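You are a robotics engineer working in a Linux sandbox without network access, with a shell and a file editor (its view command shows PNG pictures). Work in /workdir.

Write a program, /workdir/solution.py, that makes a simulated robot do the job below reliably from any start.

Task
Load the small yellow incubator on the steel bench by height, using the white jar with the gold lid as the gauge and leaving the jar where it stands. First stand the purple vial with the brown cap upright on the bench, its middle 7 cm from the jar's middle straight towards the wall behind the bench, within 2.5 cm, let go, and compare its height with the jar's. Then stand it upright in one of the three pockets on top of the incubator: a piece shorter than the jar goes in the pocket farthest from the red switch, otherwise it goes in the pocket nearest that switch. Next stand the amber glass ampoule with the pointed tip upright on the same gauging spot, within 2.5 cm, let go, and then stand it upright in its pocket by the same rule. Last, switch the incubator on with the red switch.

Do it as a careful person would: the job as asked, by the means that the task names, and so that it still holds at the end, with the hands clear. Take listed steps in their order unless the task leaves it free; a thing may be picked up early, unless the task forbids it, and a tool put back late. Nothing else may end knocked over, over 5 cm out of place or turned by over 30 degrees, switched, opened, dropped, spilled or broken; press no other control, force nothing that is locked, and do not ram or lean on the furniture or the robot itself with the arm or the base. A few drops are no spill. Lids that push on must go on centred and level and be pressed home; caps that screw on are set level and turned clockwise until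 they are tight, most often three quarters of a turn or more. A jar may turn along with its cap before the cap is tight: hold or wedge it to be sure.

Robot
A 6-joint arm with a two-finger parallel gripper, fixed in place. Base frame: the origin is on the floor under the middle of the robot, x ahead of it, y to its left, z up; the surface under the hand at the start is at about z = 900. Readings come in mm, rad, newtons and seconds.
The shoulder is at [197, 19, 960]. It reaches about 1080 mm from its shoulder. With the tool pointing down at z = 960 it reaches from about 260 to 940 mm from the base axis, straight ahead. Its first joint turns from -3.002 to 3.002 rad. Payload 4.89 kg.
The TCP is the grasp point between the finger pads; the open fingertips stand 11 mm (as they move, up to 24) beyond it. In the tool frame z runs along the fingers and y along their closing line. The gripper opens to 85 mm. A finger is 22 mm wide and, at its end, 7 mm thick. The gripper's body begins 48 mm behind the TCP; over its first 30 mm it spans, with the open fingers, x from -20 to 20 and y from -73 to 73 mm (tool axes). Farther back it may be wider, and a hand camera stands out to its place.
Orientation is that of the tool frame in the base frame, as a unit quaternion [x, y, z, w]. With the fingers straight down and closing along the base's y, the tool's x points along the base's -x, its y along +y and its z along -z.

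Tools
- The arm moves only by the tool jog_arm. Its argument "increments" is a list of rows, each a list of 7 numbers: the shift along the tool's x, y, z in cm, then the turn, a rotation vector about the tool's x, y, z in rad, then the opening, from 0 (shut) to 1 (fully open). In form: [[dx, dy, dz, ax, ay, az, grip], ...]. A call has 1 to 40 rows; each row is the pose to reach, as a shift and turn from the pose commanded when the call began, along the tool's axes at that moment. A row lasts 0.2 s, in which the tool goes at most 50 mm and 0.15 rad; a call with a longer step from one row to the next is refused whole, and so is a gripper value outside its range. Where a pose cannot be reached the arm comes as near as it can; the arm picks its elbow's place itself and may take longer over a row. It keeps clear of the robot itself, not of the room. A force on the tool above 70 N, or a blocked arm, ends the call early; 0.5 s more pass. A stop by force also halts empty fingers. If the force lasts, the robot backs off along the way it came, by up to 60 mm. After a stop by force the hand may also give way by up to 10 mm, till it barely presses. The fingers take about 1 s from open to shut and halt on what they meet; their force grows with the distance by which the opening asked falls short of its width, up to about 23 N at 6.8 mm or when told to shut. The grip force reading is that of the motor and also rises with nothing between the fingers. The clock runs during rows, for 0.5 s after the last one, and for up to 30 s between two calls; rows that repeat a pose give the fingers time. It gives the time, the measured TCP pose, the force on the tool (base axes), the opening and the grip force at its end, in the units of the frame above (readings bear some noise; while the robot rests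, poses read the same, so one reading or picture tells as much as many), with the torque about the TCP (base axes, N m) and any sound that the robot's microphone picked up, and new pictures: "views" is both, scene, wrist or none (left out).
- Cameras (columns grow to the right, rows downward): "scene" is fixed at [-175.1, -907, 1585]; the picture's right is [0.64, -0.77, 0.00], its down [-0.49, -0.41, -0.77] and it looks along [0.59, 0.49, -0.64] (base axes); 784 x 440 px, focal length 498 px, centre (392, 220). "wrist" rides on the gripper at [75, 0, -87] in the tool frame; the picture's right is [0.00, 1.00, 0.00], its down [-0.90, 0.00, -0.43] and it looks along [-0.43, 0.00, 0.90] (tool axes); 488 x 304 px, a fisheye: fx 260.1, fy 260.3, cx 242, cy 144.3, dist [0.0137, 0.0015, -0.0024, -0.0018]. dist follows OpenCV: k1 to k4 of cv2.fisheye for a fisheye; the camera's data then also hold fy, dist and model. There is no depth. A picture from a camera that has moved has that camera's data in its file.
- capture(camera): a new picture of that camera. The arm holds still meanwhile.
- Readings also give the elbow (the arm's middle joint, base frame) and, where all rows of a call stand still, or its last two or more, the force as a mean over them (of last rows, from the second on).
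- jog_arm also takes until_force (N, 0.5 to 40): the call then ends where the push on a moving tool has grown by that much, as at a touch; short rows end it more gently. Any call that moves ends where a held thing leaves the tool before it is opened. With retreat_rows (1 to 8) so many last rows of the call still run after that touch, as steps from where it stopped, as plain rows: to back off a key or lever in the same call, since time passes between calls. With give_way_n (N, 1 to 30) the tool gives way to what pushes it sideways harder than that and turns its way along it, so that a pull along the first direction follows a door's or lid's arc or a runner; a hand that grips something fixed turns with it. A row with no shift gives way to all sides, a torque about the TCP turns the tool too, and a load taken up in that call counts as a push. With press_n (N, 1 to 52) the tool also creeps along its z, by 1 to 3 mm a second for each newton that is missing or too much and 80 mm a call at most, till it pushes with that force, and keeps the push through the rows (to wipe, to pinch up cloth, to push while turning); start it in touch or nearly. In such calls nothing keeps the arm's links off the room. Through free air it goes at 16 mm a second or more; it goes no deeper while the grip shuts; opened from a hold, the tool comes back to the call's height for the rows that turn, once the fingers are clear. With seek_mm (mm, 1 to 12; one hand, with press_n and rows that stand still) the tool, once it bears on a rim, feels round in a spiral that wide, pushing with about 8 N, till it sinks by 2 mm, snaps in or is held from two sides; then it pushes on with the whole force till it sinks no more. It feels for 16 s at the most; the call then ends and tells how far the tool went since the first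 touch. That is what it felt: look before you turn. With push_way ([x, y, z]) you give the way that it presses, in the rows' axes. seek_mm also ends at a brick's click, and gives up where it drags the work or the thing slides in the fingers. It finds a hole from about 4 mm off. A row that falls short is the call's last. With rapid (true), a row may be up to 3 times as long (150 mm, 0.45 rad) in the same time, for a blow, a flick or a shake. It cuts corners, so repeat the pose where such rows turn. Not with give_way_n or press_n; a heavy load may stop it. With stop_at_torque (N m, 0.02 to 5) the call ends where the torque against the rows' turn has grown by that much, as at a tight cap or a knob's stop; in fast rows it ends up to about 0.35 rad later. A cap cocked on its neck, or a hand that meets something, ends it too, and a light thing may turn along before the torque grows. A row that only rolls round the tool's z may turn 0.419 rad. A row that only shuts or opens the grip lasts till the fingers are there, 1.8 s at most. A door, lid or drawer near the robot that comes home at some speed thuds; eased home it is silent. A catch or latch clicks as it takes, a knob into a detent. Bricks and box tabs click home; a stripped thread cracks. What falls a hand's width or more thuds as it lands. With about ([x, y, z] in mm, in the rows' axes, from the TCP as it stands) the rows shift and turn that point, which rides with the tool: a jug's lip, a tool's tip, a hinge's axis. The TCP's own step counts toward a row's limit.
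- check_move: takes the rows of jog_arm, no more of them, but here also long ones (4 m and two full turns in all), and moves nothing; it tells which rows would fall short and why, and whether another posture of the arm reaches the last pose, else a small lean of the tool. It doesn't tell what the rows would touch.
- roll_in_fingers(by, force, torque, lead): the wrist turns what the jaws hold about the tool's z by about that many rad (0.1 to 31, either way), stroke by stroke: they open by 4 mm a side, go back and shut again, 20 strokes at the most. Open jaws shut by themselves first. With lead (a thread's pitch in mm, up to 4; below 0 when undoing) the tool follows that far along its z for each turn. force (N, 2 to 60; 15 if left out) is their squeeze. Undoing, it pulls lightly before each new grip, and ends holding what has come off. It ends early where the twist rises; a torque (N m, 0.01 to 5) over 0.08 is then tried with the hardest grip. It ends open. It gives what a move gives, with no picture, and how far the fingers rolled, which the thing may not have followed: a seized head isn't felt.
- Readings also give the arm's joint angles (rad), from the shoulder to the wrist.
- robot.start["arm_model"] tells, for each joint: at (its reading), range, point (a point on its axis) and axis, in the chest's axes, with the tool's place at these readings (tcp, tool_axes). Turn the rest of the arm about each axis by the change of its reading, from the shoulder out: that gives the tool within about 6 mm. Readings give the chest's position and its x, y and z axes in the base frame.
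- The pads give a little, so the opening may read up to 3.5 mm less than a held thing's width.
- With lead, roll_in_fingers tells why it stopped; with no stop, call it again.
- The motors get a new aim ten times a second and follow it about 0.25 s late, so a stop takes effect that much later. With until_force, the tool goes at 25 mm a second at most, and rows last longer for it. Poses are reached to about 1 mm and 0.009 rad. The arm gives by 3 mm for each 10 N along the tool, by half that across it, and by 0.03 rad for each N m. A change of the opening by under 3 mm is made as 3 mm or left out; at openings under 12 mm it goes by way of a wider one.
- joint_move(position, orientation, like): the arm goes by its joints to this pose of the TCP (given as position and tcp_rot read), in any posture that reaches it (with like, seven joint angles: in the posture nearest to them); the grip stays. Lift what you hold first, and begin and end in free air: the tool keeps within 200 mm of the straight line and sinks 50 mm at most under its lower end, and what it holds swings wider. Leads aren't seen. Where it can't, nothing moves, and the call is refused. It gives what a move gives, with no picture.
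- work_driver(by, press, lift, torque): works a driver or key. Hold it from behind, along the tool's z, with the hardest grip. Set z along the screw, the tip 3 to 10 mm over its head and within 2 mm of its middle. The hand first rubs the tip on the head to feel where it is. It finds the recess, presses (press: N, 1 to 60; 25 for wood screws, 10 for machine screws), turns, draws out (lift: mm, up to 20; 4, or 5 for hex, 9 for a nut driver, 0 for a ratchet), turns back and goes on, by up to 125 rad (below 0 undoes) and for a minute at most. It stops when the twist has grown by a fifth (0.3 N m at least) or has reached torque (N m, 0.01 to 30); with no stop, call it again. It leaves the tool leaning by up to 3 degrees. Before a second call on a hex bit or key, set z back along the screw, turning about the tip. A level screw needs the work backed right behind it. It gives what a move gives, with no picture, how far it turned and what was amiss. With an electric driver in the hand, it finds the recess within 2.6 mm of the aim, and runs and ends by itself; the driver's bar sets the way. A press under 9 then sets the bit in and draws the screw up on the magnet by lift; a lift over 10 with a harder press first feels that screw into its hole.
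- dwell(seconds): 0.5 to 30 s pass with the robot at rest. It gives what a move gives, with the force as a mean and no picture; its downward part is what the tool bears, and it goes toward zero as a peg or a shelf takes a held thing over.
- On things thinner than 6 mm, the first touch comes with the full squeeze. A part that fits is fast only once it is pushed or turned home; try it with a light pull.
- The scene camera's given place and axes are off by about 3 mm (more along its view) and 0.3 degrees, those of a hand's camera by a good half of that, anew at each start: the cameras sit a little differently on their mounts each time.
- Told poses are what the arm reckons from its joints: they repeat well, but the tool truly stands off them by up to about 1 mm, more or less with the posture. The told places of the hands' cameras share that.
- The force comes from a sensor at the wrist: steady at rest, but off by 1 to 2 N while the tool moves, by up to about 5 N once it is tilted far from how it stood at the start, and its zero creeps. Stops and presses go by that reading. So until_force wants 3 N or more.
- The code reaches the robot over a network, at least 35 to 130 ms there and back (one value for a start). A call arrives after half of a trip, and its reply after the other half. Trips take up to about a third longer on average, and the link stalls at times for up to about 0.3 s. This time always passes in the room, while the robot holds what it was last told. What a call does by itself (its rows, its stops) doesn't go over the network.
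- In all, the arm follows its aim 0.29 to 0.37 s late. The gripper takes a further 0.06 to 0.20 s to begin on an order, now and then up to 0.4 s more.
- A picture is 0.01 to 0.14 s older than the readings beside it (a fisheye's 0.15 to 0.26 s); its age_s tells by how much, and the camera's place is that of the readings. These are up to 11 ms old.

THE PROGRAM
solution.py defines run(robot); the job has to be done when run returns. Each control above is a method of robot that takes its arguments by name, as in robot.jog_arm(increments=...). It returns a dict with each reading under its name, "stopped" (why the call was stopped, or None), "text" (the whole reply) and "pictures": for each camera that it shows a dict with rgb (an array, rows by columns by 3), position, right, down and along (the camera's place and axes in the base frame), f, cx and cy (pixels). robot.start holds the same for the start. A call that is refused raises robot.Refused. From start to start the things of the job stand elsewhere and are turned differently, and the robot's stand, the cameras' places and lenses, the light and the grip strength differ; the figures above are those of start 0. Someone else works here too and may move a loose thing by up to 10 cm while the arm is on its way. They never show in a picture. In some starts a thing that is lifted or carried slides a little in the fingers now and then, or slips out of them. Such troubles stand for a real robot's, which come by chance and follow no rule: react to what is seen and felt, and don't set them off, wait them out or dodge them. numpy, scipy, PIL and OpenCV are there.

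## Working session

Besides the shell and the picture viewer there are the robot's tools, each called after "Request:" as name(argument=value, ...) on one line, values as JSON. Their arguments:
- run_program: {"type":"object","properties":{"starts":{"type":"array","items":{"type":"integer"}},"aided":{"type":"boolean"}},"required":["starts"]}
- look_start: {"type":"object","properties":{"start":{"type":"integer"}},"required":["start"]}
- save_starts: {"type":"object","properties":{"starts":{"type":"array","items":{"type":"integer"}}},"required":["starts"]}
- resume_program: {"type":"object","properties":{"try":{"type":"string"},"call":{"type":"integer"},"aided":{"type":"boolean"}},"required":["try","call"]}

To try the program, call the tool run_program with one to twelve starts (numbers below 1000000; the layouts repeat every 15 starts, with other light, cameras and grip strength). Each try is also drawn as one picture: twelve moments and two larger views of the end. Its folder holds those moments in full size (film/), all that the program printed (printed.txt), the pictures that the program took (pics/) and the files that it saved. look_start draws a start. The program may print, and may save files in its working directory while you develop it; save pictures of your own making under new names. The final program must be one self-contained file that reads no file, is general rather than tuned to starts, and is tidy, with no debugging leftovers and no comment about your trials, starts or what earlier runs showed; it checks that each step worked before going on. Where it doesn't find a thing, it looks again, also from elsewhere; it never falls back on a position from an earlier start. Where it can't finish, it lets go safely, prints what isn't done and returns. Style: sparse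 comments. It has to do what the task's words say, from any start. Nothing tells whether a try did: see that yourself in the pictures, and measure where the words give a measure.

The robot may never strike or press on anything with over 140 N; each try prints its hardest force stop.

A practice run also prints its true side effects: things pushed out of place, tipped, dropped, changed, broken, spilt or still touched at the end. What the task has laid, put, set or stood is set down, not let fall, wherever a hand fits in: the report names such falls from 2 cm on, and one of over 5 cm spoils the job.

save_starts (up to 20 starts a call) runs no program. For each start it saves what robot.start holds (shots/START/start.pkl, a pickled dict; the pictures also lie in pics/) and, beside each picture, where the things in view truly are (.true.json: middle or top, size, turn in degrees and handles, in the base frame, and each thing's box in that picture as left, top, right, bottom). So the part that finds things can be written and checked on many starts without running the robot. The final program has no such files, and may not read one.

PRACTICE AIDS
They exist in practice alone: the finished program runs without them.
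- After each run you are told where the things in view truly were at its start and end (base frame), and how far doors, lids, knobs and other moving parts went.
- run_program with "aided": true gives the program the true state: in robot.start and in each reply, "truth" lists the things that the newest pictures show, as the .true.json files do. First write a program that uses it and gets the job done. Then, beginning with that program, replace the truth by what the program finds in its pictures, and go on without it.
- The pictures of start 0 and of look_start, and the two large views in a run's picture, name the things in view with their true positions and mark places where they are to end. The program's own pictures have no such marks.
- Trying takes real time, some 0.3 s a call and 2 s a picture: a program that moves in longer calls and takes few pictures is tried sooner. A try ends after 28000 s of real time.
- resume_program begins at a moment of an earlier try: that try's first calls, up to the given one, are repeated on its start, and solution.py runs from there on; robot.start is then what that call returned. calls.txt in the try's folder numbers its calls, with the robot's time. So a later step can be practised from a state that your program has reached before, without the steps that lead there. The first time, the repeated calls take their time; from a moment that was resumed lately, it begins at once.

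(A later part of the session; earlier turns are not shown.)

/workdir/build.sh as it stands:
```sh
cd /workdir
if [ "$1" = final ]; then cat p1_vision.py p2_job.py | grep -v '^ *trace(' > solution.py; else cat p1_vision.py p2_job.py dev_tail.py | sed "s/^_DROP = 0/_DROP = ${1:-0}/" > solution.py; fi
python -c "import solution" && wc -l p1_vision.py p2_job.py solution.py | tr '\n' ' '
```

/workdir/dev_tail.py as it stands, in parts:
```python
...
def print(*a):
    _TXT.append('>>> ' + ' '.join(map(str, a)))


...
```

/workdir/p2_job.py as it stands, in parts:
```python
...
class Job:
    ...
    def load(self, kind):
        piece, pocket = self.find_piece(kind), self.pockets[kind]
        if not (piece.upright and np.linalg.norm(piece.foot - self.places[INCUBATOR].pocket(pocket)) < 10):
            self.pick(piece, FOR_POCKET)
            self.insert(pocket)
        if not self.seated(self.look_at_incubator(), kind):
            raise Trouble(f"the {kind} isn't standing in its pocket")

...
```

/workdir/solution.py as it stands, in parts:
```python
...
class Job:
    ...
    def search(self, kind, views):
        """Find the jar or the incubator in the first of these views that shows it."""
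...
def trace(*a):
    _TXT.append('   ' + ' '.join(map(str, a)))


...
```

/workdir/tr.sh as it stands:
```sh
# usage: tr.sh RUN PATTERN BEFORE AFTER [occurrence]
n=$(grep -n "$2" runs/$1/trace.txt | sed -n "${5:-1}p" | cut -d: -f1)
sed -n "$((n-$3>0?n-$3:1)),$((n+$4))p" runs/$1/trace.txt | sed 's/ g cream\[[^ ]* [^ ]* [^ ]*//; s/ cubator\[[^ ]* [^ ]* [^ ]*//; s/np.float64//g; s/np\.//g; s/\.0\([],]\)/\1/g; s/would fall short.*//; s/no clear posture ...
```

Request:
run_program(starts=[35,36,37,38,39,40,41,42], aided=true)

```text
start 35: the program ran to its end; ended at 205 s after 155 calls; force stops 0; side effects: none; picture: runs/017_start35/film.png
truly, at the start (base frame, mm): spore test vial middle [250.0, -431.0, 924.0], turned 77.0 degrees; sterilizing bench top top [488.0, -191.0, 900.0], turned -135.0 degrees; test incubator left pocket top [406.0, -655.0, 945.0], turned -135.0 degrees; lifting ampoule middle [159.0, -377.0, 928.0], turned 16.0 degrees; test incubator right pocket top [358.0, -703.0, 945.0], turned -135.0 degrees; test incubator power switch middle [300.0, -668.0, 942.0], turned to -7.0 degrees (shut -7.0, open 7.0); steam sterilizer dip tube middle [516.0, -460.0, 1034.0], slid to -0.0 (shut 0.0, open 110.0); steam sterilizer program dial middle [548.0, -265.0, 1050.0], turned to 0.0 degrees (shut 0.0, open 60.0); sterilizer feed cup middle [516.0, -460.0, 945.0], turned 135.0 degrees; steam sterilizer start button middle [556.0, -273.0, 960.0], slid to -0.0 (shut 0.0, open 3.0); steam sterilizer door bolt middle [617.0, -199.0, 1135.0], slid to 0.0 (shut 0.0, open 30.0); test incubator middle [366.0, -663.0, 933.0], turned -135.0 degrees; lid of the jar of firming cream middle [71.0, -636.0, 948.0], turned 135.0 degrees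; jar of firming cream middle [71.0, -636.0, 925.0], turned 135.0 degrees
truly, at the end (base frame, mm): spore test vial middle [406.0, -655.0, 969.0], turned 52.0 degrees; sterilizing bench top top [488.0, -191.0, 900.0], turned -135.0 degrees; test incubator left pocket top [406.0, -655.0, 945.0], turned -135.0 degrees; lifting ampoule middle [358.0, -703.0, 973.0], turned -9.0 degrees; test incubator right pocket top [358.0, -703.0, 945.0], turned -135.0 degrees; test incubator power switch middle [300.0, -668.0, 942.0], turned to 7.0 degrees (shut -7.0, open 7.0); lid of the jar of firming cream middle [71.0, -636.0, 948.0], turned 135.0 degrees; jar of firming cream middle [71.0, -636.0, 925.0], turned 135.0 degrees; test incubator middle [366.0, -663.0, 933.0], turned -135.0 degrees; steam sterilizer dip tube middle [516.0, -460.0, 1034.0], slid to -0.0 (shut 0.0, open 110.0); sterilizer feed cup middle [516.0, -460.0, 945.0], turned 135.0 degrees; water still start button middle [98.0, -873.0, 935.0], slid to -0.0 (shut 0.0, open 3.0); water still lid middle [196.0, -920.0, 1140.0], turned to -0.0 degrees (shut 0.0, open 100.0); steam sterilizer program dial middle [548.0, -265.0, 1050.0], turned to 0.0 degrees (shut 0.0, open 60.0); water still middle [194.0, -916.0, 1005.0], turned -135.0 degrees; steam sterilizer start button middle [556.0, -273.0, 960.0], slid to -0.0 (shut 0.0, open 3.0)
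truly, parts that move: test incubator power switch turns from -7 (shut) to 7 (open) degrees: -7 at the start, -7 to 7 on the way, 7 at the end; steam sterilizer dip tube slides from 0 (shut) to 110 (open) mm: -0 at the start, -0 to -0 on the way, -0 at the end; steam sterilizer program dial turns from 0 (shut) to 60 (open) degrees: 0 at the start, 0 to 0 on the way, 0 at the end; steam sterilizer start button slides from 0 (shut) to 3 (open) mm: -0 at the start, -0 to -0 on the way, -0 at the end; steam sterilizer door bolt slides from 0 (shut) to 30 (open) mm: 0 at the start, 0 to 0 on the way, 0 at the end; sterilizing bench fourth stack top drawer slides from 0 (shut) to 359 (open) mm: 0 at the start, 0 to 0 on the way, 0 at the end; water still lid turns from 0 (shut) to 100 (open) degrees: -0 at the start, -0 to -0 on the way, -0 at the end; water still start button slides from 0 (shut) to 3 (open) mm: -0 at the start, -0 to -0 on the way, -0 at the end
>>> The vial measures 48.0 mm, the jar 55.3 mm.
>>> The ampoule measures 56.2 mm, the jar 55.6 mm.
>>> Both pieces are loaded and it is on.

start 36: the program ran to its end; ended at 306 s after 226 calls; force stops 0; side effects: none; picture: runs/017_start36/film.png
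truly, at the start (base frame, mm): spore test vial middle [389.0, -420.0, 924.0], turned 135.0 degrees; sterilizing bench top top [523.0, -297.0, 900.0], turned -135.0 degrees; test incubator left pocket top [441.0, -761.0, 945.0], turned -135.0 degrees; lifting ampoule middle [174.0, -498.0, 928.0], turned -81.0 degrees; test incubator right pocket top [393.0, -809.0, 945.0], turned -135.0 degrees; test incubator power switch middle [335.0, -774.0, 942.0], turned to -7.0 degrees (shut -7.0, open 7.0); lid of the jar of firming cream middle [106.0, -742.0, 948.0], turned 135.0 degrees; jar of firming cream middle [106.0, -742.0, 925.0], turned 135.0 degrees
truly, at the end (base frame, mm): spore test vial middle [441.0, -762.0, 969.0], turned 86.0 degrees; sterilizing bench top top [523.0, -297.0, 900.0], turned -135.0 degrees; test incubator left pocket top [441.0, -761.0, 945.0], turned -135.0 degrees; lifting ampoule middle [393.0, -809.0, 973.0], turned -107.0 degrees; test incubator right pocket top [393.0, -809.0, 945.0], turned -135.0 degrees; test incubator power switch middle [336.0, -774.0, 942.0], turned to 7.0 degrees (shut -7.0, open 7.0); lid of the jar of firming cream middle [106.0, -742.0, 948.0], turned 135.0 degrees; jar of firming cream middle [106.0, -742.0, 925.0], turned 135.0 degrees; test incubator middle [401.0, -769.0, 933.0], turned -135.0 degrees; steam sterilizer dip tube middle [552.0, -566.0, 1034.0], slid to -0.0 (shut 0.0, open 110.0); sterilizer feed cup middle [552.0, -566.0, 945.0], turned 135.0 degrees; sterilizing bench fourth stack top drawer middle [232.0, -707.0, 744.0], slid to 0.0 (shut 0.0, open 359.0); water still start button middle [133.0, -979.0, 935.0], slid to -0.0 (shut 0.0, open 3.0); water still lid middle [231.0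, -1026.0, 1140.0], turned to -0.0 degrees (shut 0.0, open 100.0); steam sterilizer program dial middle [584.0, -371.0, 1050.0], turned to 0.0 degrees (shut 0.0, open 60.0); water still middle [230.0, -1022.0, 1005.0], turned -135.0 degrees
truly, parts that move: test incubator power switch turns from -7 (shut) to 7 (open) degrees: -7 at the start, -7 to 7 on the way, 7 at the end; steam sterilizer dip tube slides from 0 (shut) to 110 (open) mm: -0 at the start, -0 to -0 on the way, -0 at the end; sterilizing bench fourth stack top drawer slides from 0 (shut) to 359 (open) mm: 0 at the start, 0 to 0 on the way, 0 at the end; steam sterilizer program dial turns from 0 (shut) to 60 (open) degrees: 0 at the start, 0 to 0 on the way, 0 at the end; water still lid turns from 0 (shut) to 100 (open) degrees: -0 at the start, -0 to -0 on the way, -0 at the end; water still start button slides from 0 (shut) to 3 (open) mm: -0 at the start, -0 to -0 on the way, -0 at the end; steam sterilizer start button slides from 0 (shut) to 3 (open) mm: -0 at the start, -0 to -0 on the way, -0 at the end; steam sterilizer door bolt slides from 0 (shut) to 30 (open) mm: 0 at the start, 0 to 0 on the way, 0 at the end
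>>> Setback: injected drop in gauge/carry
>>> The vial measures 48.2 mm, the jar 55.2 mm.
>>> Setback: injected drop in load/insert/carry
>>> The ampoule measures 55.8 mm, the jar 55.6 mm.
>>> Both pieces are loaded and it is on.

start 37: the program ran to its end; ended at 377 s after 272 calls; force stops 0; side effects: none; picture: runs/017_start37/film.png
truly, at the start (base frame, mm): spore test vial middle [319.0, -414.0, 924.0], turned 53.0 degrees; sterilizing bench top top [523.0, -226.0, 900.0], turned -135.0 degrees; test incubator left pocket top [441.0, -690.0, 945.0], turned -135.0 degrees; lifting ampoule middle [435.0, -400.0, 928.0], turned -113.0 degrees; test incubator right pocket top [393.0, -738.0, 945.0], turned -135.0 degrees; test incubator power switch middle [335.0, -703.0, 942.0], turned to -7.0 degrees (shut -7.0, open 7.0); lid of the jar of firming cream middle [106.0, -672.0, 948.0], turned 135.0 degrees; jar of firming cream middle [106.0, -672.0, 925.0], turned 135.0 degrees
truly, at the end (base frame, mm): spore test vial middle [442.0, -690.0, 969.0], turned -35.0 degrees; sterilizing bench top top [523.0, -226.0, 900.0], turned -135.0 degrees; test incubator left pocket top [441.0, -690.0, 945.0], turned -135.0 degrees; lifting ampoule middle [392.0, -739.0, 973.0], turned -144.0 degrees; test incubator right pocket top [393.0, -738.0, 945.0], turned -135.0 degrees; test incubator power switch middle [336.0, -703.0, 942.0], turned to 7.0 degrees (shut -7.0, open 7.0); lid of the jar of firming cream middle [106.0, -672.0, 948.0], turned 135.0 degrees; jar of firming cream middle [106.0, -672.0, 925.0], turned 135.0 degrees; test incubator middle [402.0, -698.0, 933.0], turned -135.0 degrees; steam sterilizer dip tube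 middle [552.0, -495.0, 1034.0], slid to -0.0 (shut 0.0, open 110.0); sterilizer feed cup middle [552.0, -495.0, 945.0], turned 135.0 degrees; water still start button middle [133.0, -908.0, 935.0], slid to -0.0 (shut 0.0, open 3.0); water still lid middle [231.0, -956.0, 1140.0], turned to -0.0 degrees (shut 0.0, open 100.0); water still middle [230.0, -951.0, 1005.0], turned -135.0 degrees; steam sterilizer start button middle [592.0, -309.0, 960.0], slid to -0.0 (shut 0.0, open 3.0); test incubator cord middle [529.0, -852.0, 920.0]
truly, parts that move: test incubator power switch turns from -7 (shut) to 7 (open) degrees: -7 at the start, -7 to 7 on the way, 7 at the end; steam sterilizer dip tube slides from 0 (shut) to 110 (open) mm: -0 at the start, -0 to -0 on the way, -0 at the end; sterilizing bench fourth stack top drawer slides from 0 (shut) to 359 (open) mm: 0 at the start, 0 to 0 on the way, 0 at the end; steam sterilizer program dial turns from 0 (shut) to 60 (open) degrees: 0 at the start, 0 to 0 on the way, 0 at the end; water still lid turns from 0 (shut) to 100 (open) degrees: -0 at the start, -0 to -0 on the way, -0 at the end; water still start button slides from 0 (shut) to 3 (open) mm: -0 at the start, -0 to -0 on the way, -0 at the end; steam sterilizer start button slides from 0 (shut) to 3 (open) mm: -0 at the start, -0 to -0 on the way, -0 at the end; steam sterilizer door bolt slides from 0 (shut) to 30 (open) mm: 0 at the start, 0 to 0 on the way, 0 at the end
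>>> The vial measures 47.8 mm, the jar 55.3 mm.
>>> Setback: the vial has left the fingers
>>> Setback: stopped in row 8: the held thing left the tool
>>> The ampoule measures 55.4 mm, the jar 55.5 mm.
>>> Both pieces are loaded and it is on.

start 38: the program ran to its end; ended at 327 s after 245 calls; force stops 0; side effects: none; picture: runs/017_start38/film.png
truly, at the start (base frame, mm): spore test vial middle [328.0, -348.0, 924.0], turned 68.0 degrees; sterilizing bench top top [523.0, -156.0, 900.0], turned -135.0 degrees; test incubator left pocket top [441.0, -619.0, 945.0], turned -135.0 degrees; lifting ampoule middle [383.0, -192.0, 928.0], turned -43.0 degrees; test incubator right pocket top [393.0, -668.0, 945.0], turned -135.0 degrees; test incubator power switch middle [335.0, -632.0, 942.0], turned to -7.0 degrees (shut -7.0, open 7.0); glass beaker middle [-127.0, -849.0, 965.0], turned 135.0 degrees; lid of the jar of firming cream middle [106.0, -601.0, 948.0], turned 135.0 degrees; water still start button middle [133.0, -838.0, 935.0], slid to -0.0 (shut 0.0, open 3.0); jar of firming cream middle [106.0, -601.0, 925.0], turned 135.0 degrees; sterilizing bench fifth stack top drawer middle [-119.0, -916.0, 744.0], slid to 0.0 (shut 0.0, open 359.0); water still lid middle [231.0, -885.0, 1140.0], turned to -0.0 degrees (shut 0.0, open 100.0); water still middle [230.0, -880.0, 1005.0], turned -135.0 degrees
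truly, at the end (base frame, mm): spore test vial middle [443.0, -620.0, 969.0], turned -90.0 degrees; sterilizing bench top top [523.0, -156.0, 900.0], turned -135.0 degrees; test incubator left pocket top [441.0, -620.0, 945.0], turned -135.0 degrees; lifting ampoule middle [392.0, -667.0, 973.0], turned -63.0 degrees; test incubator right pocket top [393.0, -668.0, 945.0], turned -135.0 degrees; test incubator power switch middle [336.0, -633.0, 942.0], turned to 7.0 degrees (shut -7.0, open 7.0); lid of the jar of firming cream middle [106.0, -601.0, 948.0], turned 135.0 degrees; jar of firming cream middle [106.0, -601.0, 925.0], turned 135.0 degrees; test incubator middle [401.0, -628.0, 933.0], turned -135.0 degrees; steam sterilizer dip tube middle [552.0, -424.0, 1034.0], slid to -0.0 (shut 0.0, open 110.0); sterilizer feed cup middle [552.0, -424.0, 945.0], turned 135.0 degrees; water still start button middle [133.0, -838.0, 935.0], slid to -0.0 (shut 0.0, open 3.0); water still lid middle [231.0, -885.0, 1140.0], turned to -0.0 degrees (shut 0.0, open 100.0); steam sterilizer program dial middle [584.0, -230.0, 1050.0], turned to 0.0 degrees (shut 0.0, open 60.0); water still middle [230.0, -880.0, 1005.0], turned -135.0 degrees; steam sterilizer start button middle [592.0, -238.0, 960.0], slid to -0.0 (shut 0.0, open 3.0)
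truly, parts that move: test incubator power switch turns from -7 (shut) to 7 (open) degrees: -7 at the start, -7 to 7 on the way, 7 at the end; water still start button slides from 0 (shut) to 3 (open) mm: -0 at the start, -0 to -0 on the way, -0 at the end; sterilizing bench fifth stack top drawer slides from 0 (shut) to 359 (open) mm: 0 at the start, 0 to 0 on the way, 0 at the end; water still lid turns from 0 (shut) to 100 (open) degrees: -0 at the start, -0 to -0 on the way, -0 at the end; steam sterilizer dip tube slides from 0 (shut) to 110 (open) mm: -0 at the start, -0 to -0 on the way, -0 at the end; sterilizing bench fourth stack top drawer slides from 0 (shut) to 359 (open) mm: 0 at the start, 0 to 0 on the way, 0 at the end; steam sterilizer program dial turns from 0 (shut) to 60 (open) degrees: 0 at the start, 0 to 0 on the way, 0 at the end; steam sterilizer start button slides from 0 (shut) to 3 (open) mm: -0 at the start, -0 to -0 on the way, -0 at the end
>>> Setback: injected drop in gauge/carry
>>> Setback: injected drop in gauge/carry
>>> The vial measures 47.9 mm, the jar 55.1 mm.
>>> The ampoule measures 55.1 mm, the jar 55.5 mm.
>>> Both pieces are loaded and it is on.

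start 39: the program ran to its end; ended at 214 s after 158 calls; force stops 0; side effects: none; picture: runs/017_start39/film.png
truly, at the start (base frame, mm): spore test vial middle [311.0, -399.0, 924.0], turned -28.0 degrees; test incubator left pocket top [441.0, -690.0, 945.0], turned -135.0 degrees; lifting ampoule middle [397.0, -313.0, 928.0], turned -103.0 degrees; test incubator right pocket top [393.0, -738.0, 945.0], turned -135.0 degrees; test incubator power switch middle [335.0, -703.0, 942.0], turned to -7.0 degrees (shut -7.0, open 7.0); glass beaker middle [-127.0, -919.0, 965.0], turned 135.0 degrees; lid of the jar of firming cream middle [106.0, -672.0, 948.0], turned 135.0 degrees; jar of firming cream middle [106.0, -672.0, 925.0], turned 135.0 degrees; water still start button middle [133.0, -908.0, 935.0], slid to -0.0 (shut 0.0, open 3.0); water still lid middle [231.0, -956.0, 1140.0], turned to -0.0 degrees (shut 0.0, open 100.0); water still middle [230.0, -951.0, 1005.0], turned -135.0 degrees; sterilizing bench fifth stack top drawer middle [-119.0, -987.0, 744.0], slid to 0.0 (shut 0.0, open 359.0)
truly, at the end (base frame, mm): spore test vial middle [442.0, -690.0, 969.0], turned -54.0 degrees; sterilizing bench top top [523.0, -226.0, 900.0], turned -135.0 degrees; test incubator left pocket top [441.0, -690.0, 945.0], turned -135.0 degrees; lifting ampoule middle [393.0, -738.0, 973.0], turned -127.0 degrees; test incubator right pocket top [393.0, -739.0, 945.0], turned -135.0 degrees; test incubator power switch middle [336.0, -704.0, 942.0], turned to 7.0 degrees (shut -7.0, open 7.0); lid of the jar of firming cream middle [106.0, -672.0, 948.0], turned 135.0 degrees; jar of firming cream middle [106.0, -672.0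, 925.0], turned 135.0 degrees; test incubator middle [401.0, -699.0, 933.0], turned -135.0 degrees; steam sterilizer dip tube middle [552.0, -495.0, 1034.0], slid to -0.0 (shut 0.0, open 110.0); sterilizer feed cup middle [552.0, -495.0, 945.0], turned 135.0 degrees; water still start button middle [133.0, -908.0, 935.0], slid to -0.0 (shut 0.0, open 3.0); water still lid middle [231.0, -956.0, 1140.0], turned to -0.0 degrees (shut 0.0, open 100.0); water still middle [230.0, -951.0, 1005.0], turned -135.0 degrees; steam sterilizer start button middle [592.0, -309.0, 960.0], slid to -0.0 (shut 0.0, open 3.0); test incubator cord middle [529.0, -853.0, 920.0]
truly, parts that move: test incubator power switch turns from -7 (shut) to 7 (open) degrees: -7 at the start, -7 to 7 on the way, 7 at the end; water still start button slides from 0 (shut) to 3 (open) mm: -0 at the start, -0 to -0 on the way, -0 at the end; water still lid turns from 0 (shut) to 100 (open) degrees: -0 at the start, -0 to -0 on the way, -0 at the end; sterilizing bench fifth stack top drawer slides from 0 (shut) to 359 (open) mm: 0 at the start, 0 to 0 on the way, 0 at the end; steam sterilizer dip tube slides from 0 (shut) to 110 (open) mm: -0 at the start, -0 to -0 on the way, -0 at the end; sterilizing bench fourth stack top drawer slides from 0 (shut) to 359 (open) mm: 0 at the start, 0 to 0 on the way, 0 at the end; steam sterilizer program dial turns from 0 (shut) to 60 (open) degrees: 0 at the start, 0 to 0 on the way, 0 at the end; steam sterilizer start button slides from 0 (shut) to 3 (open) mm: -0 at the start, -0 to -0 on the way, -0 at the end
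>>> The vial measures 48.0 mm, the jar 55.1 mm.
>>> The ampoule measures 56.4 mm, the jar 55.4 mm.
>>> Both pieces are loaded and it is on.

start 40: the program ran to its end; ended at 382 s after 280 calls; force stops 0; side effects: none; picture: runs/017_start40/film.png
truly, at the start (base frame, mm): spore test vial middle [267.0, -369.0, 924.0], turned 164.0 degrees; sterilizing bench top top [488.0, -191.0, 900.0], turned -135.0 degrees; test incubator left pocket top [406.0, -655.0, 945.0], turned -135.0 degrees; lifting ampoule middle [317.0, -387.0, 928.0], turned -52.0 degrees; test incubator right pocket top [358.0, -703.0, 945.0], turned -135.0 degrees; test incubator power switch middle [300.0, -668.0, 942.0], turned to -7.0 degrees (shut -7.0, open 7.0); lid of the jar of firming cream middle [71.0, -636.0, 948.0], turned 135.0 degrees; jar of firming cream middle [71.0, -636.0, 925.0], turned 135.0 degrees; steam sterilizer dip tube middle [516.0, -460.0, 1034.0], slid to -0.0 (shut 0.0, open 110.0); test incubator middle [366.0, -663.0, 933.0], turned -135.0 degrees
truly, at the end (base frame, mm): spore test vial middle [406.0, -654.0, 969.0], turned -153.0 degrees; sterilizing bench top top [488.0, -191.0, 900.0], turned -135.0 degrees; test incubator left pocket top [406.0, -655.0, 945.0], turned -135.0 degrees; lifting ampoule middle [357.0, -703.0, 973.0], turned -74.0 degrees; test incubator right pocket top [358.0, -703.0, 945.0], turned -135.0 degrees; test incubator power switch middle [300.0, -668.0, 942.0], turned to 7.0 degrees (shut -7.0, open 7.0); lid of the jar of firming cream middle [71.0, -636.0, 948.0], turned 135.0 degrees; jar of firming cream middle [71.0, -636.0, 925.0], turned 135.0 degrees; test incubator middle [366.0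, -663.0, 933.0], turned -135.0 degrees; steam sterilizer dip tube middle [516.0, -460.0, 1034.0], slid to -0.0 (shut 0.0, open 110.0); sterilizer feed cup middle [516.0, -460.0, 945.0], turned 135.0 degrees; water still start button middle [98.0, -873.0, 935.0], slid to -0.0 (shut 0.0, open 3.0); water still lid middle [196.0, -920.0, 1140.0], turned to -0.0 degrees (shut 0.0, open 100.0); steam sterilizer program dial middle [548.0, -265.0, 1050.0], turned to 0.0 degrees (shut 0.0, open 60.0); water still middle [194.0, -916.0, 1005.0], turned -135.0 degrees; steam sterilizer start button middle [556.0, -273.0, 960.0], slid to -0.0 (shut 0.0, open 3.0)
truly, parts that move: test incubator power switch turns from -7 (shut) to 7 (open) degrees: -7 at the start, -7 to 7 on the way, 7 at the end; steam sterilizer dip tube slides from 0 (shut) to 110 (open) mm: -0 at the start, -0 to -0 on the way, -0 at the end; sterilizing bench fourth stack top drawer slides from 0 (shut) to 359 (open) mm: 0 at the start, 0 to 0 on the way, 0 at the end; steam sterilizer program dial turns from 0 (shut) to 60 (open) degrees: 0 at the start, 0 to 0 on the way, 0 at the end; water still lid turns from 0 (shut) to 100 (open) degrees: -0 at the start, -0 to -0 on the way, -0 at the end; water still start button slides from 0 (shut) to 3 (open) mm: -0 at the start, -0 to -0 on the way, -0 at the end; steam sterilizer start button slides from 0 (shut) to 3 (open) mm: -0 at the start, -0 to -0 on the way, -0 at the end; steam sterilizer door bolt slides from 0 (shut) to 30 (open) mm: 0 at the start, 0 to 0 on the way, 0 at the end
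>>> The vial measures 48.0 mm, the jar 55.8 mm.
>>> Setback: injected drop in load/insert/carry
>>> Setback: injected drop in load/insert
>>> The ampoule measures 55.8 mm, the jar 55.9 mm.
>>> Both pieces are loaded and it is on.

start 41: the program ran to its end; ended at 324 s after 233 calls; force stops 0; side effects: none; picture: runs/017_start41/film.png
truly, at the start (base frame, mm): spore test vial middle [362.0, -286.0, 924.0], turned -144.0 degrees; test incubator left pocket top [406.0, -655.0, 945.0], turned -135.0 degrees; lifting ampoule middle [270.0, -266.0, 928.0], turned -95.0 degrees; test incubator right pocket top [358.0, -703.0, 945.0], turned -135.0 degrees; test incubator power switch middle [300.0, -668.0, 942.0], turned to -7.0 degrees (shut -7.0, open 7.0); glass beaker middle [-163.0, -884.0, 965.0], turned 135.0 degrees; lid of the jar of firming cream middle [71.0, -636.0, 948.0], turned 135.0 degrees; jar of firming cream middle [71.0, -636.0, 925.0], turned 135.0 degrees; water still start button middle [98.0, -873.0, 935.0], slid to -0.0 (shut 0.0, open 3.0); water still lid middle [196.0, -920.0, 1140.0], turned to -0.0 degrees (shut 0.0, open 100.0); water still middle [194.0, -916.0, 1005.0], turned -135.0 degrees
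truly, at the end (base frame, mm): spore test vial middle [406.0, -655.0, 969.0], turned 170.0 degrees; sterilizing bench top top [488.0, -191.0, 900.0], turned -135.0 degrees; test incubator left pocket top [406.0, -655.0, 945.0], turned -135.0 degrees; lifting ampoule middle [358.0, -704.0, 973.0], turned -124.0 degrees; test incubator right pocket top [358.0, -703.0, 945.0], turned -135.0 degrees; test incubator power switch middle [300.0, -668.0, 942.0], turned to 7.0 degrees (shut -7.0, open 7.0); lid of the jar of firming cream middle [71.0, -636.0, 948.0], turned 135.0 degrees; jar of firming cream middle [71.0, -636.0, 925.0], turned 135.0 degrees; test incubator middle [366.0, -663.0, 933.0], turned -135.0 degrees; steam sterilizer dip tube middle [516.0, -460.0, 1034.0], slid to -0.0 (shut 0.0, open 110.0); sterilizer feed cup middle [516.0, -460.0, 945.0], turned 135.0 degrees; water still start button middle [98.0, -873.0, 935.0], slid to -0.0 (shut 0.0, open 3.0); water still lid middle [196.0, -920.0, 1140.0], turned to -0.0 degrees (shut 0.0, open 100.0); water still middle [194.0, -916.0, 1005.0], turned -135.0 degrees; steam sterilizer start button middle [556.0, -273.0, 960.0], slid to -0.0 (shut 0.0, open 3.0); test incubator cord middle [493.0, -817.0, 920.0]
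truly, parts that move: test incubator power switch turns from -7 (shut) to 7 (open) degrees: -7 at the start, -7 to 7 on the way, 7 at the end; water still start button slides from 0 (shut) to 3 (open) mm: -0 at the start, -0 to -0 on the way, -0 at the end; water still lid turns from 0 (shut) to 100 (open) degrees: -0 at the start, -0 to -0 on the way, -0 at the end; steam sterilizer dip tube slides from 0 (shut) to 110 (open) mm: -0 at the start, -0 to -0 on the way, -0 at the end; sterilizing bench fourth stack top drawer slides from 0 (shut) to 359 (open) mm: 0 at the start, 0 to 0 on the way, 0 at the end; steam sterilizer program dial turns from 0 (shut) to 60 (open) degrees: 0 at the start, 0 to 0 on the way, 0 at the end; steam sterilizer start button slides from 0 (shut) to 3 (open) mm: -0 at the start, -0 to -0 on the way, -0 at the end; steam sterilizer door turns from 0 (shut) to 105 (open) degrees: 0 at the start, 0 to 0 on the way, 0 at the end
>>> Setback: injected drop in gauge/carry
>>> Setback: injected drop in gauge/carry
>>> The vial measures 48.0 mm, the jar 55.4 mm.
>>> The ampoule measures 56.2 mm, the jar 56.1 mm.
>>> Both pieces are loaded and it is on.

start 42: the program ran to its end; ended at 402 s after 280 calls; force stops 0; side effects: none; picture: runs/017_start42/film.png
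truly, at the start (base frame, mm): spore test vial middle [273.0, -407.0, 924.0], turned 172.0 degrees; test incubator left pocket top [371.0, -690.0, 945.0], turned -135.0 degrees; lifting ampoule middle [98.0, -504.0, 928.0], turned -145.0 degrees; test incubator right pocket top [322.0, -738.0, 945.0], turned -135.0 degrees; test incubator power switch middle [265.0, -703.0, 942.0], turned to -7.0 degrees (shut -7.0, open 7.0); glass beaker middle [-198.0, -919.0, 965.0], turned 135.0 degrees; lid of the jar of firming cream middle [35.0, -672.0, 948.0], turned 135.0 degrees; jar of firming cream middle [35.0, -672.0, 925.0], turned 135.0 degrees; water still start button middle [63.0, -908.0, 935.0], slid to -0.0 (shut 0.0, open 3.0); water still lid middle [160.0, -956.0, 1140.0], turned to -0.0 degrees (shut 0.0, open 100.0); water still middle [159.0, -951.0, 1005.0], turned -135.0 degrees
truly, at the end (base frame, mm): spore test vial middle [370.0, -689.0, 969.0], turned -107.0 degrees; sterilizing bench top top [453.0, -226.0, 900.0], turned -135.0 degrees; test incubator left pocket top [371.0, -690.0, 945.0], turned -135.0 degrees; lifting ampoule middle [322.0, -739.0, 973.0], turned 170.0 degrees; test incubator right pocket top [323.0, -738.0, 945.0], turned -135.0 degrees; test incubator power switch middle [265.0, -703.0, 942.0], turned to 7.0 degrees (shut -7.0, open 7.0); lid of the jar of firming cream middle [35.0, -672.0, 948.0], turned 135.0 degrees; jar of firming cream middle [35.0, -672.0, 925.0], turned 135.0 degrees; test incubator middle [331.0, -698.0, 933.0], turned -135.0 degrees; steam sterilizer dip tube middle [481.0, -495.0, 1034.0], slid to -0.0 (shut 0.0, open 110.0); sterilizer feed cup middle [481.0, -495.0, 945.0], turned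 135.0 degrees; water still start button middle [63.0, -908.0, 935.0], slid to -0.0 (shut 0.0, open 3.0); water still lid middle [160.0, -956.0, 1140.0], turned to -0.0 degrees (shut 0.0, open 100.0); water still middle [159.0, -951.0, 1005.0], turned -135.0 degrees; steam sterilizer start button middle [521.0, -309.0, 960.0], slid to -0.0 (shut 0.0, open 3.0); test incubator cord middle [458.0, -852.0, 920.0]
truly, parts that move: test incubator power switch turns from -7 (shut) to 7 (open) degrees: -7 at the start, -7 to 7 on the way, 7 at the end; water still start button slides from 0 (shut) to 3 (open) mm: -0 at the start, -0 to -0 on the way, -0 at the end; water still lid turns from 0 (shut) to 100 (open) degrees: -0 at the start, -0 to -0 on the way, -0 at the end; steam sterilizer dip tube slides from 0 (shut) to 110 (open) mm: -0 at the start, -0 to -0 on the way, -0 at the end; sterilizing bench fourth stack top drawer slides from 0 (shut) to 359 (open) mm: 0 at the start, 0 to 0 on the way, 0 at the end; steam sterilizer program dial turns from 0 (shut) to 60 (open) degrees: 0 at the start, 0 to 0 on the way, 0 at the end; steam sterilizer start button slides from 0 (shut) to 3 (open) mm: -0 at the start, -0 to -0 on the way, -0 at the end; sterilizing bench third stack top drawer slides from 0 (shut) to 359 (open) mm: 0 at the start, 0 to 0 on the way, 0 at the end
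>>> Setback: injected drop in gauge/carry
>>> The vial measures 47.8 mm, the jar 55.6 mm.
>>> Setback: injected drop in load/insert
>>> The ampoule measures 55.9 mm, the jar 55.5 mm.
>>> Both pieces are loaded and it is on.
```

```bash
cd /workdir && python - <<'E'
import json,glob,collections
c=collections.Counter()
for f in sorted(glob.glob('shots/*/pics/*.true.json')):
    d=json.load(open(f))
    ts=d if isinstance(d,list) else d.get('things',d)
    for t in ts:
        if any(k in t['name'] for k in ('vial','ampoule','jar of')):
            c[(t['name'],str(t.get('size')),t.get('centre',t.get('middle'))[2])]+=1
for k,v in c.items(): print(k,v)
E
cat holds.py; python holds.py 'runs/017*' 2>&1 | tail -20; grep -n ">>>" runs/017_start37/trace.txt; sh tr.sh 017_start37 "has left" 14 8;  sh tr.sh 017_start37 "left the tool" 14 8
```

```text
('spore test vial', '[17.0, 17.0, 48.0]', 924.0) 40
('lifting ampoule', '[16.0, 16.0, 56.0]', 928.0) 40
('lid of the jar of firming cream', '[67.0, 67.0, 16.0]', 948.0) 28
('jar of firming cream', '[66.0, 66.0, 51.0]', 925.0) 26
import sys,re,glob,numpy as np
def arr(s): return np.array([float(x) for x in re.findall(r'-?\d+\.?\d*',s)])
for d in sorted(sum((glob.glob(p) for p in sys.argv[1:]),[])):
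    T=open(d+'/trace.txt').read().split('\n')
    H=np.array([arr(l) for l in T if l.startswith('   hold')])
    if not len(H): continue
    big=[(np.round(h[:3],1).tolist(),h[3]) for h in H if np.abs(h[:3]).max()>2]
    print(d[5:],len(H),'match',np.round(np.percentile(H[:,3],[0,25,50,100]),2),'big',big,'touch',[arr(l)[2] for l in T if l.startswith('   touch')],
      'jar',[arr(l)[3] for l in T if l.startswith('   stays jar')],'gauge',[arr(l)[1] for l in T if l.startswith('   gauge')],'seated',[arr(l)[3] for l in T if l.startswith('   seated')][:2],[l for l in T if 'noticed' in l], 'high legs',sum(l.startswith('   leg') and l.endswith('78.0') for l in T))
017_start35 30 match [0.39 0.57 0.69 0.84] big [] touch [np.float64(-0.1), np.float64(-0.4), np.float64(-0.1), np.float64(2.5)] jar [np.float64(0.96), np.float64(0.96)] gauge [np.float64(0.72), np.float64(0.89), np.float64(0.67), np.float64(0.87)] seated [np.float64(0.8), np.float64(0.9)] [] high legs 0
017_start36 39 match [0.46 0.71 0.79 0.91] big [] touch [np.float64(8.3), np.float64(-0.5), np.float64(-0.6), np.float64(-0.0), np.float64(0.1), np.float64(1.5)] jar [np.float64(0.96), np.float64(0.95)] gauge [np.float64(0.72), np.float64(0.89), np.float64(0.67), np.float64(0.88)] seated [np.float64(0.8), np.float64(0.88)] [] high legs 0
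017_start37 46 match [0.31 0.69 0.78 0.91] big [] touch [np.float64(-0.6), np.float64(7.8), np.float64(0.4), np.float64(8.0), np.float64(1.4), np.float64(1.9), np.float64(-0.1), np.float64(1.2)] jar [np.float64(0.96), np.float64(0.96)] gauge [np.float64(0.67), np.float64(0.89), np.float64(0.62), np.float64(0.88)] seated [np.float64(0.79), np.float64(0.89)] [] high legs 0
017_start38 47 match [0.5  0.68 0.78 0.91] big [([1.1, 0.1, 8.0], np.float64(0.78))] touch [np.float64(7.7), np.float64(0.3), np.float64(-0.5), np.float64(-3.8), np.float64(-0.0), np.float64(1.7)] jar [np.float64(0.96), np.float64(0.96), np.float64(0.96)] gauge [np.float64(0.71), np.float64(0.9), np.float64(0.71), np.float64(0.89)] seated [np.float64(0.8), np.float64(0.9)] [] high legs 0
017_start39 31 match [0.5  0.65 0.77 0.87] big [] touch [np.float64(-0.6), np.float64(-0.6), np.float64(-0.0), np.float64(2.1)] jar [np.float64(0.96), np.float64(0.95)] gauge [np.float64(0.72), np.float64(0.9), np.float64(0.67), np.float64(0.87)] seated [np.float64(0.81), np.float64(0.9)] [] high legs 0
017_start40 50 match [0.26 0.55 0.75 0.9 ] big [([-2.4, -0.9, 0.6], np.float64(0.77))] touch [np.float64(0.7), np.float64(7.7), np.float64(0.9), np.float64(7.7), np.float64(0.5), np.float64(-0.4), np.float64(-1.0), np.float64(1.8)] jar [np.float64(0.97), np.float64(0.97)] gauge [np.float64(0.67), np.float64(0.89), np.float64(0.67), np.float64(0.88)] seated [np.float64(0.84), np.float64(0.9)] [] high legs 1
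017_start41 43 match [0.5  0.64 0.74 0.86] big [] touch [np.float64(7.9), np.float64(0.5), np.float64(-1.0), np.float64(-0.9), np.float64(-0.5), np.float64(1.9)] jar [np.float64(0.96), np.float64(0.96)] gauge [np.float64(0.7), np.float64(0.88), np.float64(0.64), np.float64(0.86)] seated [np.float64(0.81), np.float64(0.91)] [] high legs 0
017_start42 47 match [0.29 0.64 0.78 0.86] big [] touch [np.float64(8.0), np.float64(-0.1), np.float64(-0.4), np.float64(8.0), np.float64(0.0), np.float64(-0.6), np.float64(-0.3), np.float64(0.7)] jar [np.float64(0.97), np.float64(0.96)] gauge [np.float64(0.67), np.float64(0.89), np.float64(0.65), np.float64(0.88)] seated [np.float64(0.78), np.float64(0.89)] [] high legs 0
75:>>> The vial measures 47.8 mm, the jar 55.3 mm.
97:>>> Setback: the vial has left the fingers
180:>>> Setback: stopped in row 8: the held thing left the tool
340:>>> The ampoule measures 55.4 mm, the jar 55.5 mm.
426:>>> Both pieces are loaded and it is on.
c53 pic21 load/pick/take/confirm st vial[153, -722, 924]/0 ampoule[435, -400, 928]/0
   confirm [ 154.3 -723.5  924. ] 0.8
c54 t69 load/pick/take [153.3, -721, 950.3] F[0, -0.4, -0.6] gap 42.2 0.1  
c55 pic22 load/pick/take/confirm st vial[153, -722, 924]/0 ampoule[435, -400, 928]/0
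   confirm [ 154.8 -723.8  924. ] 0.77
c56 t71 load/pick/take [153.3, -721, 950.3] F[0.2, -0.3, -0.4] gap 16.6 31.7  
c57 pic23 load/pick/take/check_hold st vial[154, -722, 924]/0 ampoule[435, -400, 928]/0
   hold [0.1 0.1 0.8] 0.77
   leg [ 187. -729.  900.] 36 22.0
c58 t73 load/insert/carry [153.2, -720.8, 973.3] F[-0.1, -0.4, -1] gap 16.6 32.1  
c59 pic24 load/insert/carry/check_hold st vial[154, -722, 947]/0 ampoule[435, -400, 928]/0
   hold [-0.1 -0.3 -0.7] 0.85
c60 t75 load/insert/carry [185, -726.7, 974.3] F[-0.1, -0.6, 4] gap 0.0 22.1  
c61 pic25 load/insert/carry/check_hold st vial[182, -723, 924]/12 ampoule[435, -400, 928]/0
>>> Setback: the vial has left the fingers
c62 t76 recover [185.1, -726.6, 1022.2] F[-0.3, -0.9, -1] gap 0.0 26.0 stopped in row 3: the held thing left the tool; the commanded pose is now the measured one 
c63 t78 load/find_piece/look_at [185.1, -726.7, 1043.5] F[-0.2, -0.8, -1.3] gap 41.4 0.1  
   ranked [((31.2), (22.2), 0.1, 42), ((28.9), (23.6), 0.4, 42)]
c65 t80 load/find_piece/look_at/travel [160.8, -701.1, 1043.4] F[0.2, -1.7, -0.9] gap 41.4 0.1  
c66 pic26 load/find_piece/look_at st vial[199, -719, 908]/87 ampoule[435, -400, 928]/0
   pieces [('vial', [200, -719, 908], 0, 0.8)]
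   ranked [((29.3), (49.2), 1.2, 42), ((29.3), (49.2), 2.3, 29)]
c68 t84 load/pick/stand_up/take [210.3, -715.5, 1025.4] F[-0.5, 0.1, 0.3] gap 41.4 0.0  
   confirm [ 154.3 -723.5  924. ] 0.8
c54 t69 load/pick/take [153.3, -721, 950.3] F[0, -0.4, -0.6] gap 42.2 0.1  
c55 pic22 load/pick/take/confirm st vial[153, -722, 924]/0 ampoule[435, -400, 928]/0
   confirm [ 154.8 -723.8  924. ] 0.77
c56 t71 load/pick/take [153.3, -721, 950.3] F[0.2, -0.3, -0.4] gap 16.6 31.7  
c57 pic23 load/pick/take/check_hold st vial[154, -722, 924]/0 ampoule[435, -400, 928]/0
   hold [0.1 0.1 0.8] 0.77
   leg [ 187. -729.  900.] 36 22.0
c58 t73 load/insert/carry [153.2, -720.8, 973.3] F[-0.1, -0.4, -1] gap 16.6 32.1  
c59 pic24 load/insert/carry/check_hold st vial[154, -722, 947]/0 ampoule[435, -400, 928]/0
   hold [-0.1 -0.3 -0.7] 0.85
c60 t75 load/insert/carry [185, -726.7, 974.3] F[-0.1, -0.6, 4] gap 0.0 22.1  
c61 pic25 load/insert/carry/check_hold st vial[182, -723, 924]/12 ampoule[435, -400, 928]/0
>>> Setback: the vial has left the fingers
c62 t76 recover [185.1, -726.6, 1022.2] F[-0.3, -0.9, -1] gap 0.0 26.0 stopped in row 3: the held thing left the tool; the commanded pose is now the measured one 
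c63 t78 load/find_piece/look_at [185.1, -726.7, 1043.5] F[-0.2, -0.8, -1.3] gap 41.4 0.1  
   ranked [((31.2), (22.2), 0.1, 42), ((28.9), (23.6), 0.4, 42)]
c65 t80 load/find_piece/look_at/travel [160.8, -701.1, 1043.4] F[0.2, -1.7, -0.9] gap 41.4 0.1  
c66 pic26 load/find_piece/look_at st vial[199, -719, 908]/87 ampoule[435, -400, 928]/0
   pieces [('vial', [200, -719, 908], 0, 0.8)]
   ranked [((29.3), (49.2), 1.2, 42), ((29.3), (49.2), 2.3, 29)]
c68 t84 load/pick/stand_up/take [210.3, -715.5, 1025.4] F[-0.5, 0.1, 0.3] gap 41.4 0.0  
c69 t86 load/pick/stand_up/take [211, -715.2, 981.6] F[0, -0.4, 0] gap 41.4 0.0  
```

View /workdir/runs/017_start37/film.png

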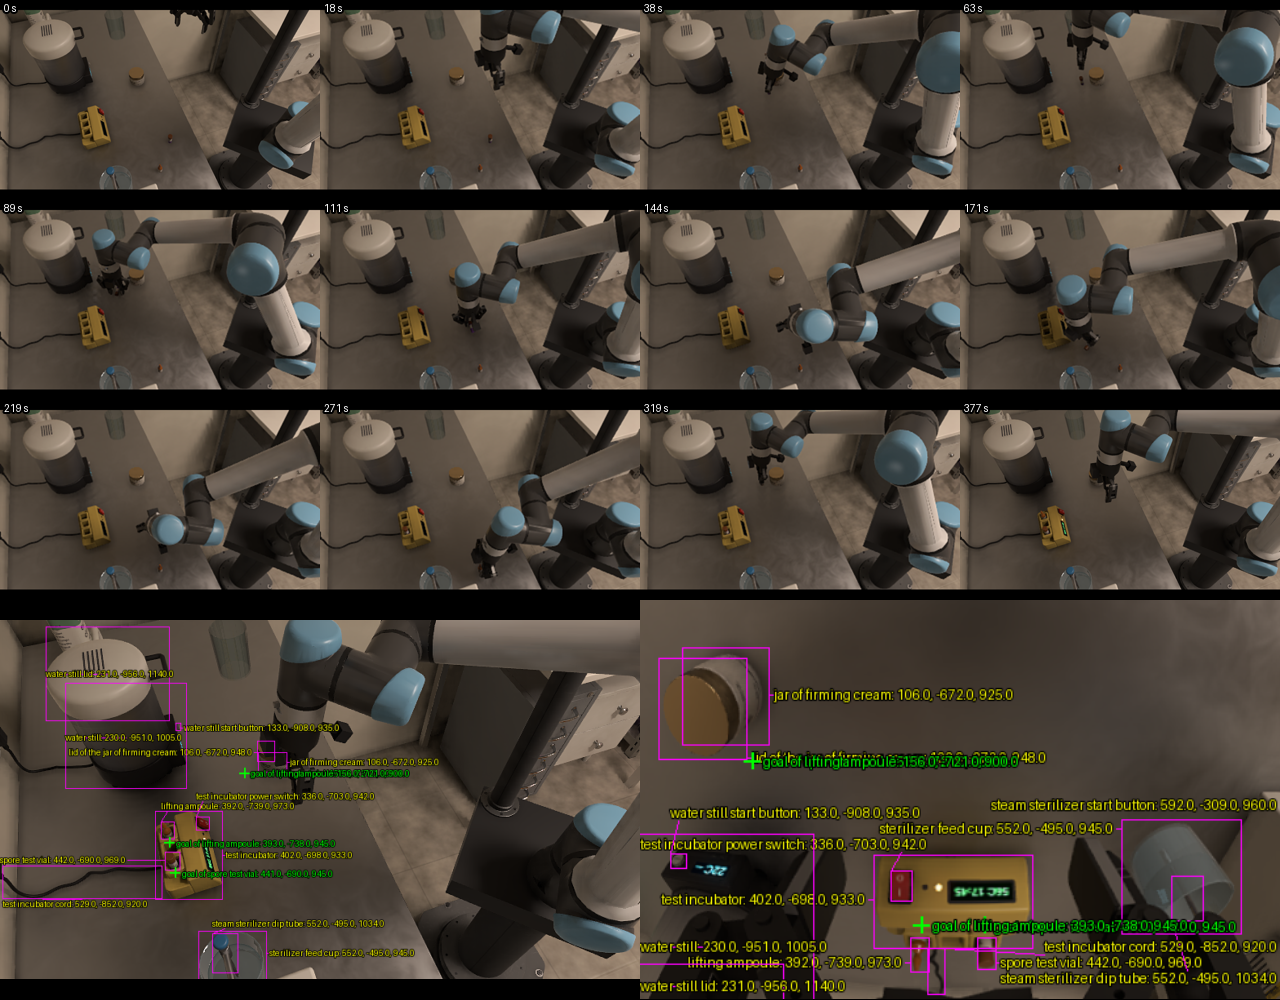

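```bash
cd /workdir && cat > jumps.py <<'E'
import sys,glob,re,numpy as np
for d in sorted(sum((glob.glob(p) for p in sys.argv[1:]),[])):
    try: T=open(d+'/trace.txt').read().split('\n')
    except: continue
    last={}; gap=85; touched=set()
    for l in T:
        m=re.search(r'gap (\d+\.?\d*) ',l)
        if m and l.startswith('c'):
            gap=float(m.group(1))
            if gap<22: touched={'st vial','ampoule'}
        if 'INJECTED' in l: touched={'st vial','ampoule'}
        if ' pic' in l:
            for n,a in re.findall(r'(st vial|ampoule|g cream|cubator)\[([^\]]*)\]',l):
                p=np.array([float(x) for x in a.split(',')])
                if n in last and np.linalg.norm(p-last[n])>8 and n not in touched: print(d[5:],l.split()[0:3],n,last[n],p,round(np.linalg.norm(p-last[n])))
                last[n]=p; 
                if gap>22: touched.discard(n)
E
python jumps.py 'runs/0*'
cat > unused.py <<'E'
import ast,re,sys
s=open('solution.py').read(); t=ast.parse(s)
names=set()
for n in ast.walk(t):
    if isinstance(n,(ast.FunctionDef,ast.ClassDef)): names.add(n.name)
    elif isinstance(n,ast.Name) and isinstance(n.ctx,ast.Store): names.add(n.id)
    elif isinstance(n,ast.alias): names.add((n.asname or n.name).split('.')[0])
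    elif isinstance(n,ast.Attribute) and isinstance(n.ctx,ast.Store): names.add(n.attr)
for n in sorted(names):
    if len(re.findall(r'\b'+n+r'\b',s))<2: print('once',n)
for f in ast.walk(t):
    if isinstance(f,ast.FunctionDef):
        st={n.id for n in ast.walk(f) if isinstance(n,ast.Name) and isinstance(n.ctx,ast.Store)}|{a.arg for a in f.args.args}
        ld={n.id for n in ast.walk(f) if isinstance(n,ast.Name) and isinstance(n.ctx,ast.Load)}
        if st-ld-{'_','self'}: print(f.name,st-ld-{'_','self'})
print('longest',max(map(len,s.split('\n'))))
E
sh build.sh final; python unused.py
```

```text
015_start25 ['c173', 'pic66', 'load/find_piece/look_at'] ampoule [ 324. -606.  908.] [ 335. -607.  908.] 11
015_start32 ['c85', 'pic34', 'load/pick/stand_up/put_aside/carry/check_hold'] st vial [ 346. -635.  908.] [ 347. -634.  986.] 78
015_start32 ['c87', 'pic35', 'load/pick/stand_up/put_aside/carry/check_hold'] st vial [ 347. -634.  986.] [ 308. -609.  987.] 46
015_start32 ['c89', 'pic36', 'load/pick/stand_up/put_aside/carry/check_hold'] st vial [ 308. -609.  987.] [ 308. -609.  930.] 57
015_start32 ['c91', 'pic37', 'load/pick/stand_up/put_aside/carry/check_hold'] st vial [ 308. -609.  930.] [ 235. -617.  930.] 73
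015_start32 ['c99', 'pic39', 'load/pick/stand_up/confirm'] st vial [ 235. -616.  924.] [ 235. -616.  908.] 16
016_start28 ['c103', 'pic41', 'gauge/pick/stand_up/take/confirm'] ampoule [ 220. -641.  908.] [ 258. -550.  908.] 99
016_start32 ['c148', 'pic56', 'load/pick/stand_up/put_aside/carry/check_hold'] st vial [ 358. -641.  908.] [ 358. -641.  987.] 79
016_start32 ['c150', 'pic57', 'load/pick/stand_up/put_aside/carry/check_hold'] st vial [ 358. -641.  987.] [ 271. -573.  986.] 110
016_start32 ['c152', 'pic58', 'load/pick/stand_up/put_aside/carry/check_hold'] st vial [ 271. -573.  986.] [ 271. -573.  930.] 56
016_start32 ['c154', 'pic59', 'load/pick/stand_up/put_aside/carry/check_hold'] st vial [ 271. -573.  930.] [ 241. -451.  929.] 126
016_start32 ['c162', 'pic61', 'load/pick/stand_up/confirm'] st vial [ 242. -450.  924.] [ 240. -450.  908.] 16
   458 p1_vision.py    703 p2_job.py   1147 solution.py   2308 total once run
moved {'grow'}
parts {'eye'}
parts {'eye'}
longest 120
```

```bash
cd /workdir && grep -n "trace\|truth\|open(" solution.py; cp solution.py final_v1.py; md5sum solution.py
```

```text
dd2484cedda0a02285521a65fd22ee35  solution.py
```

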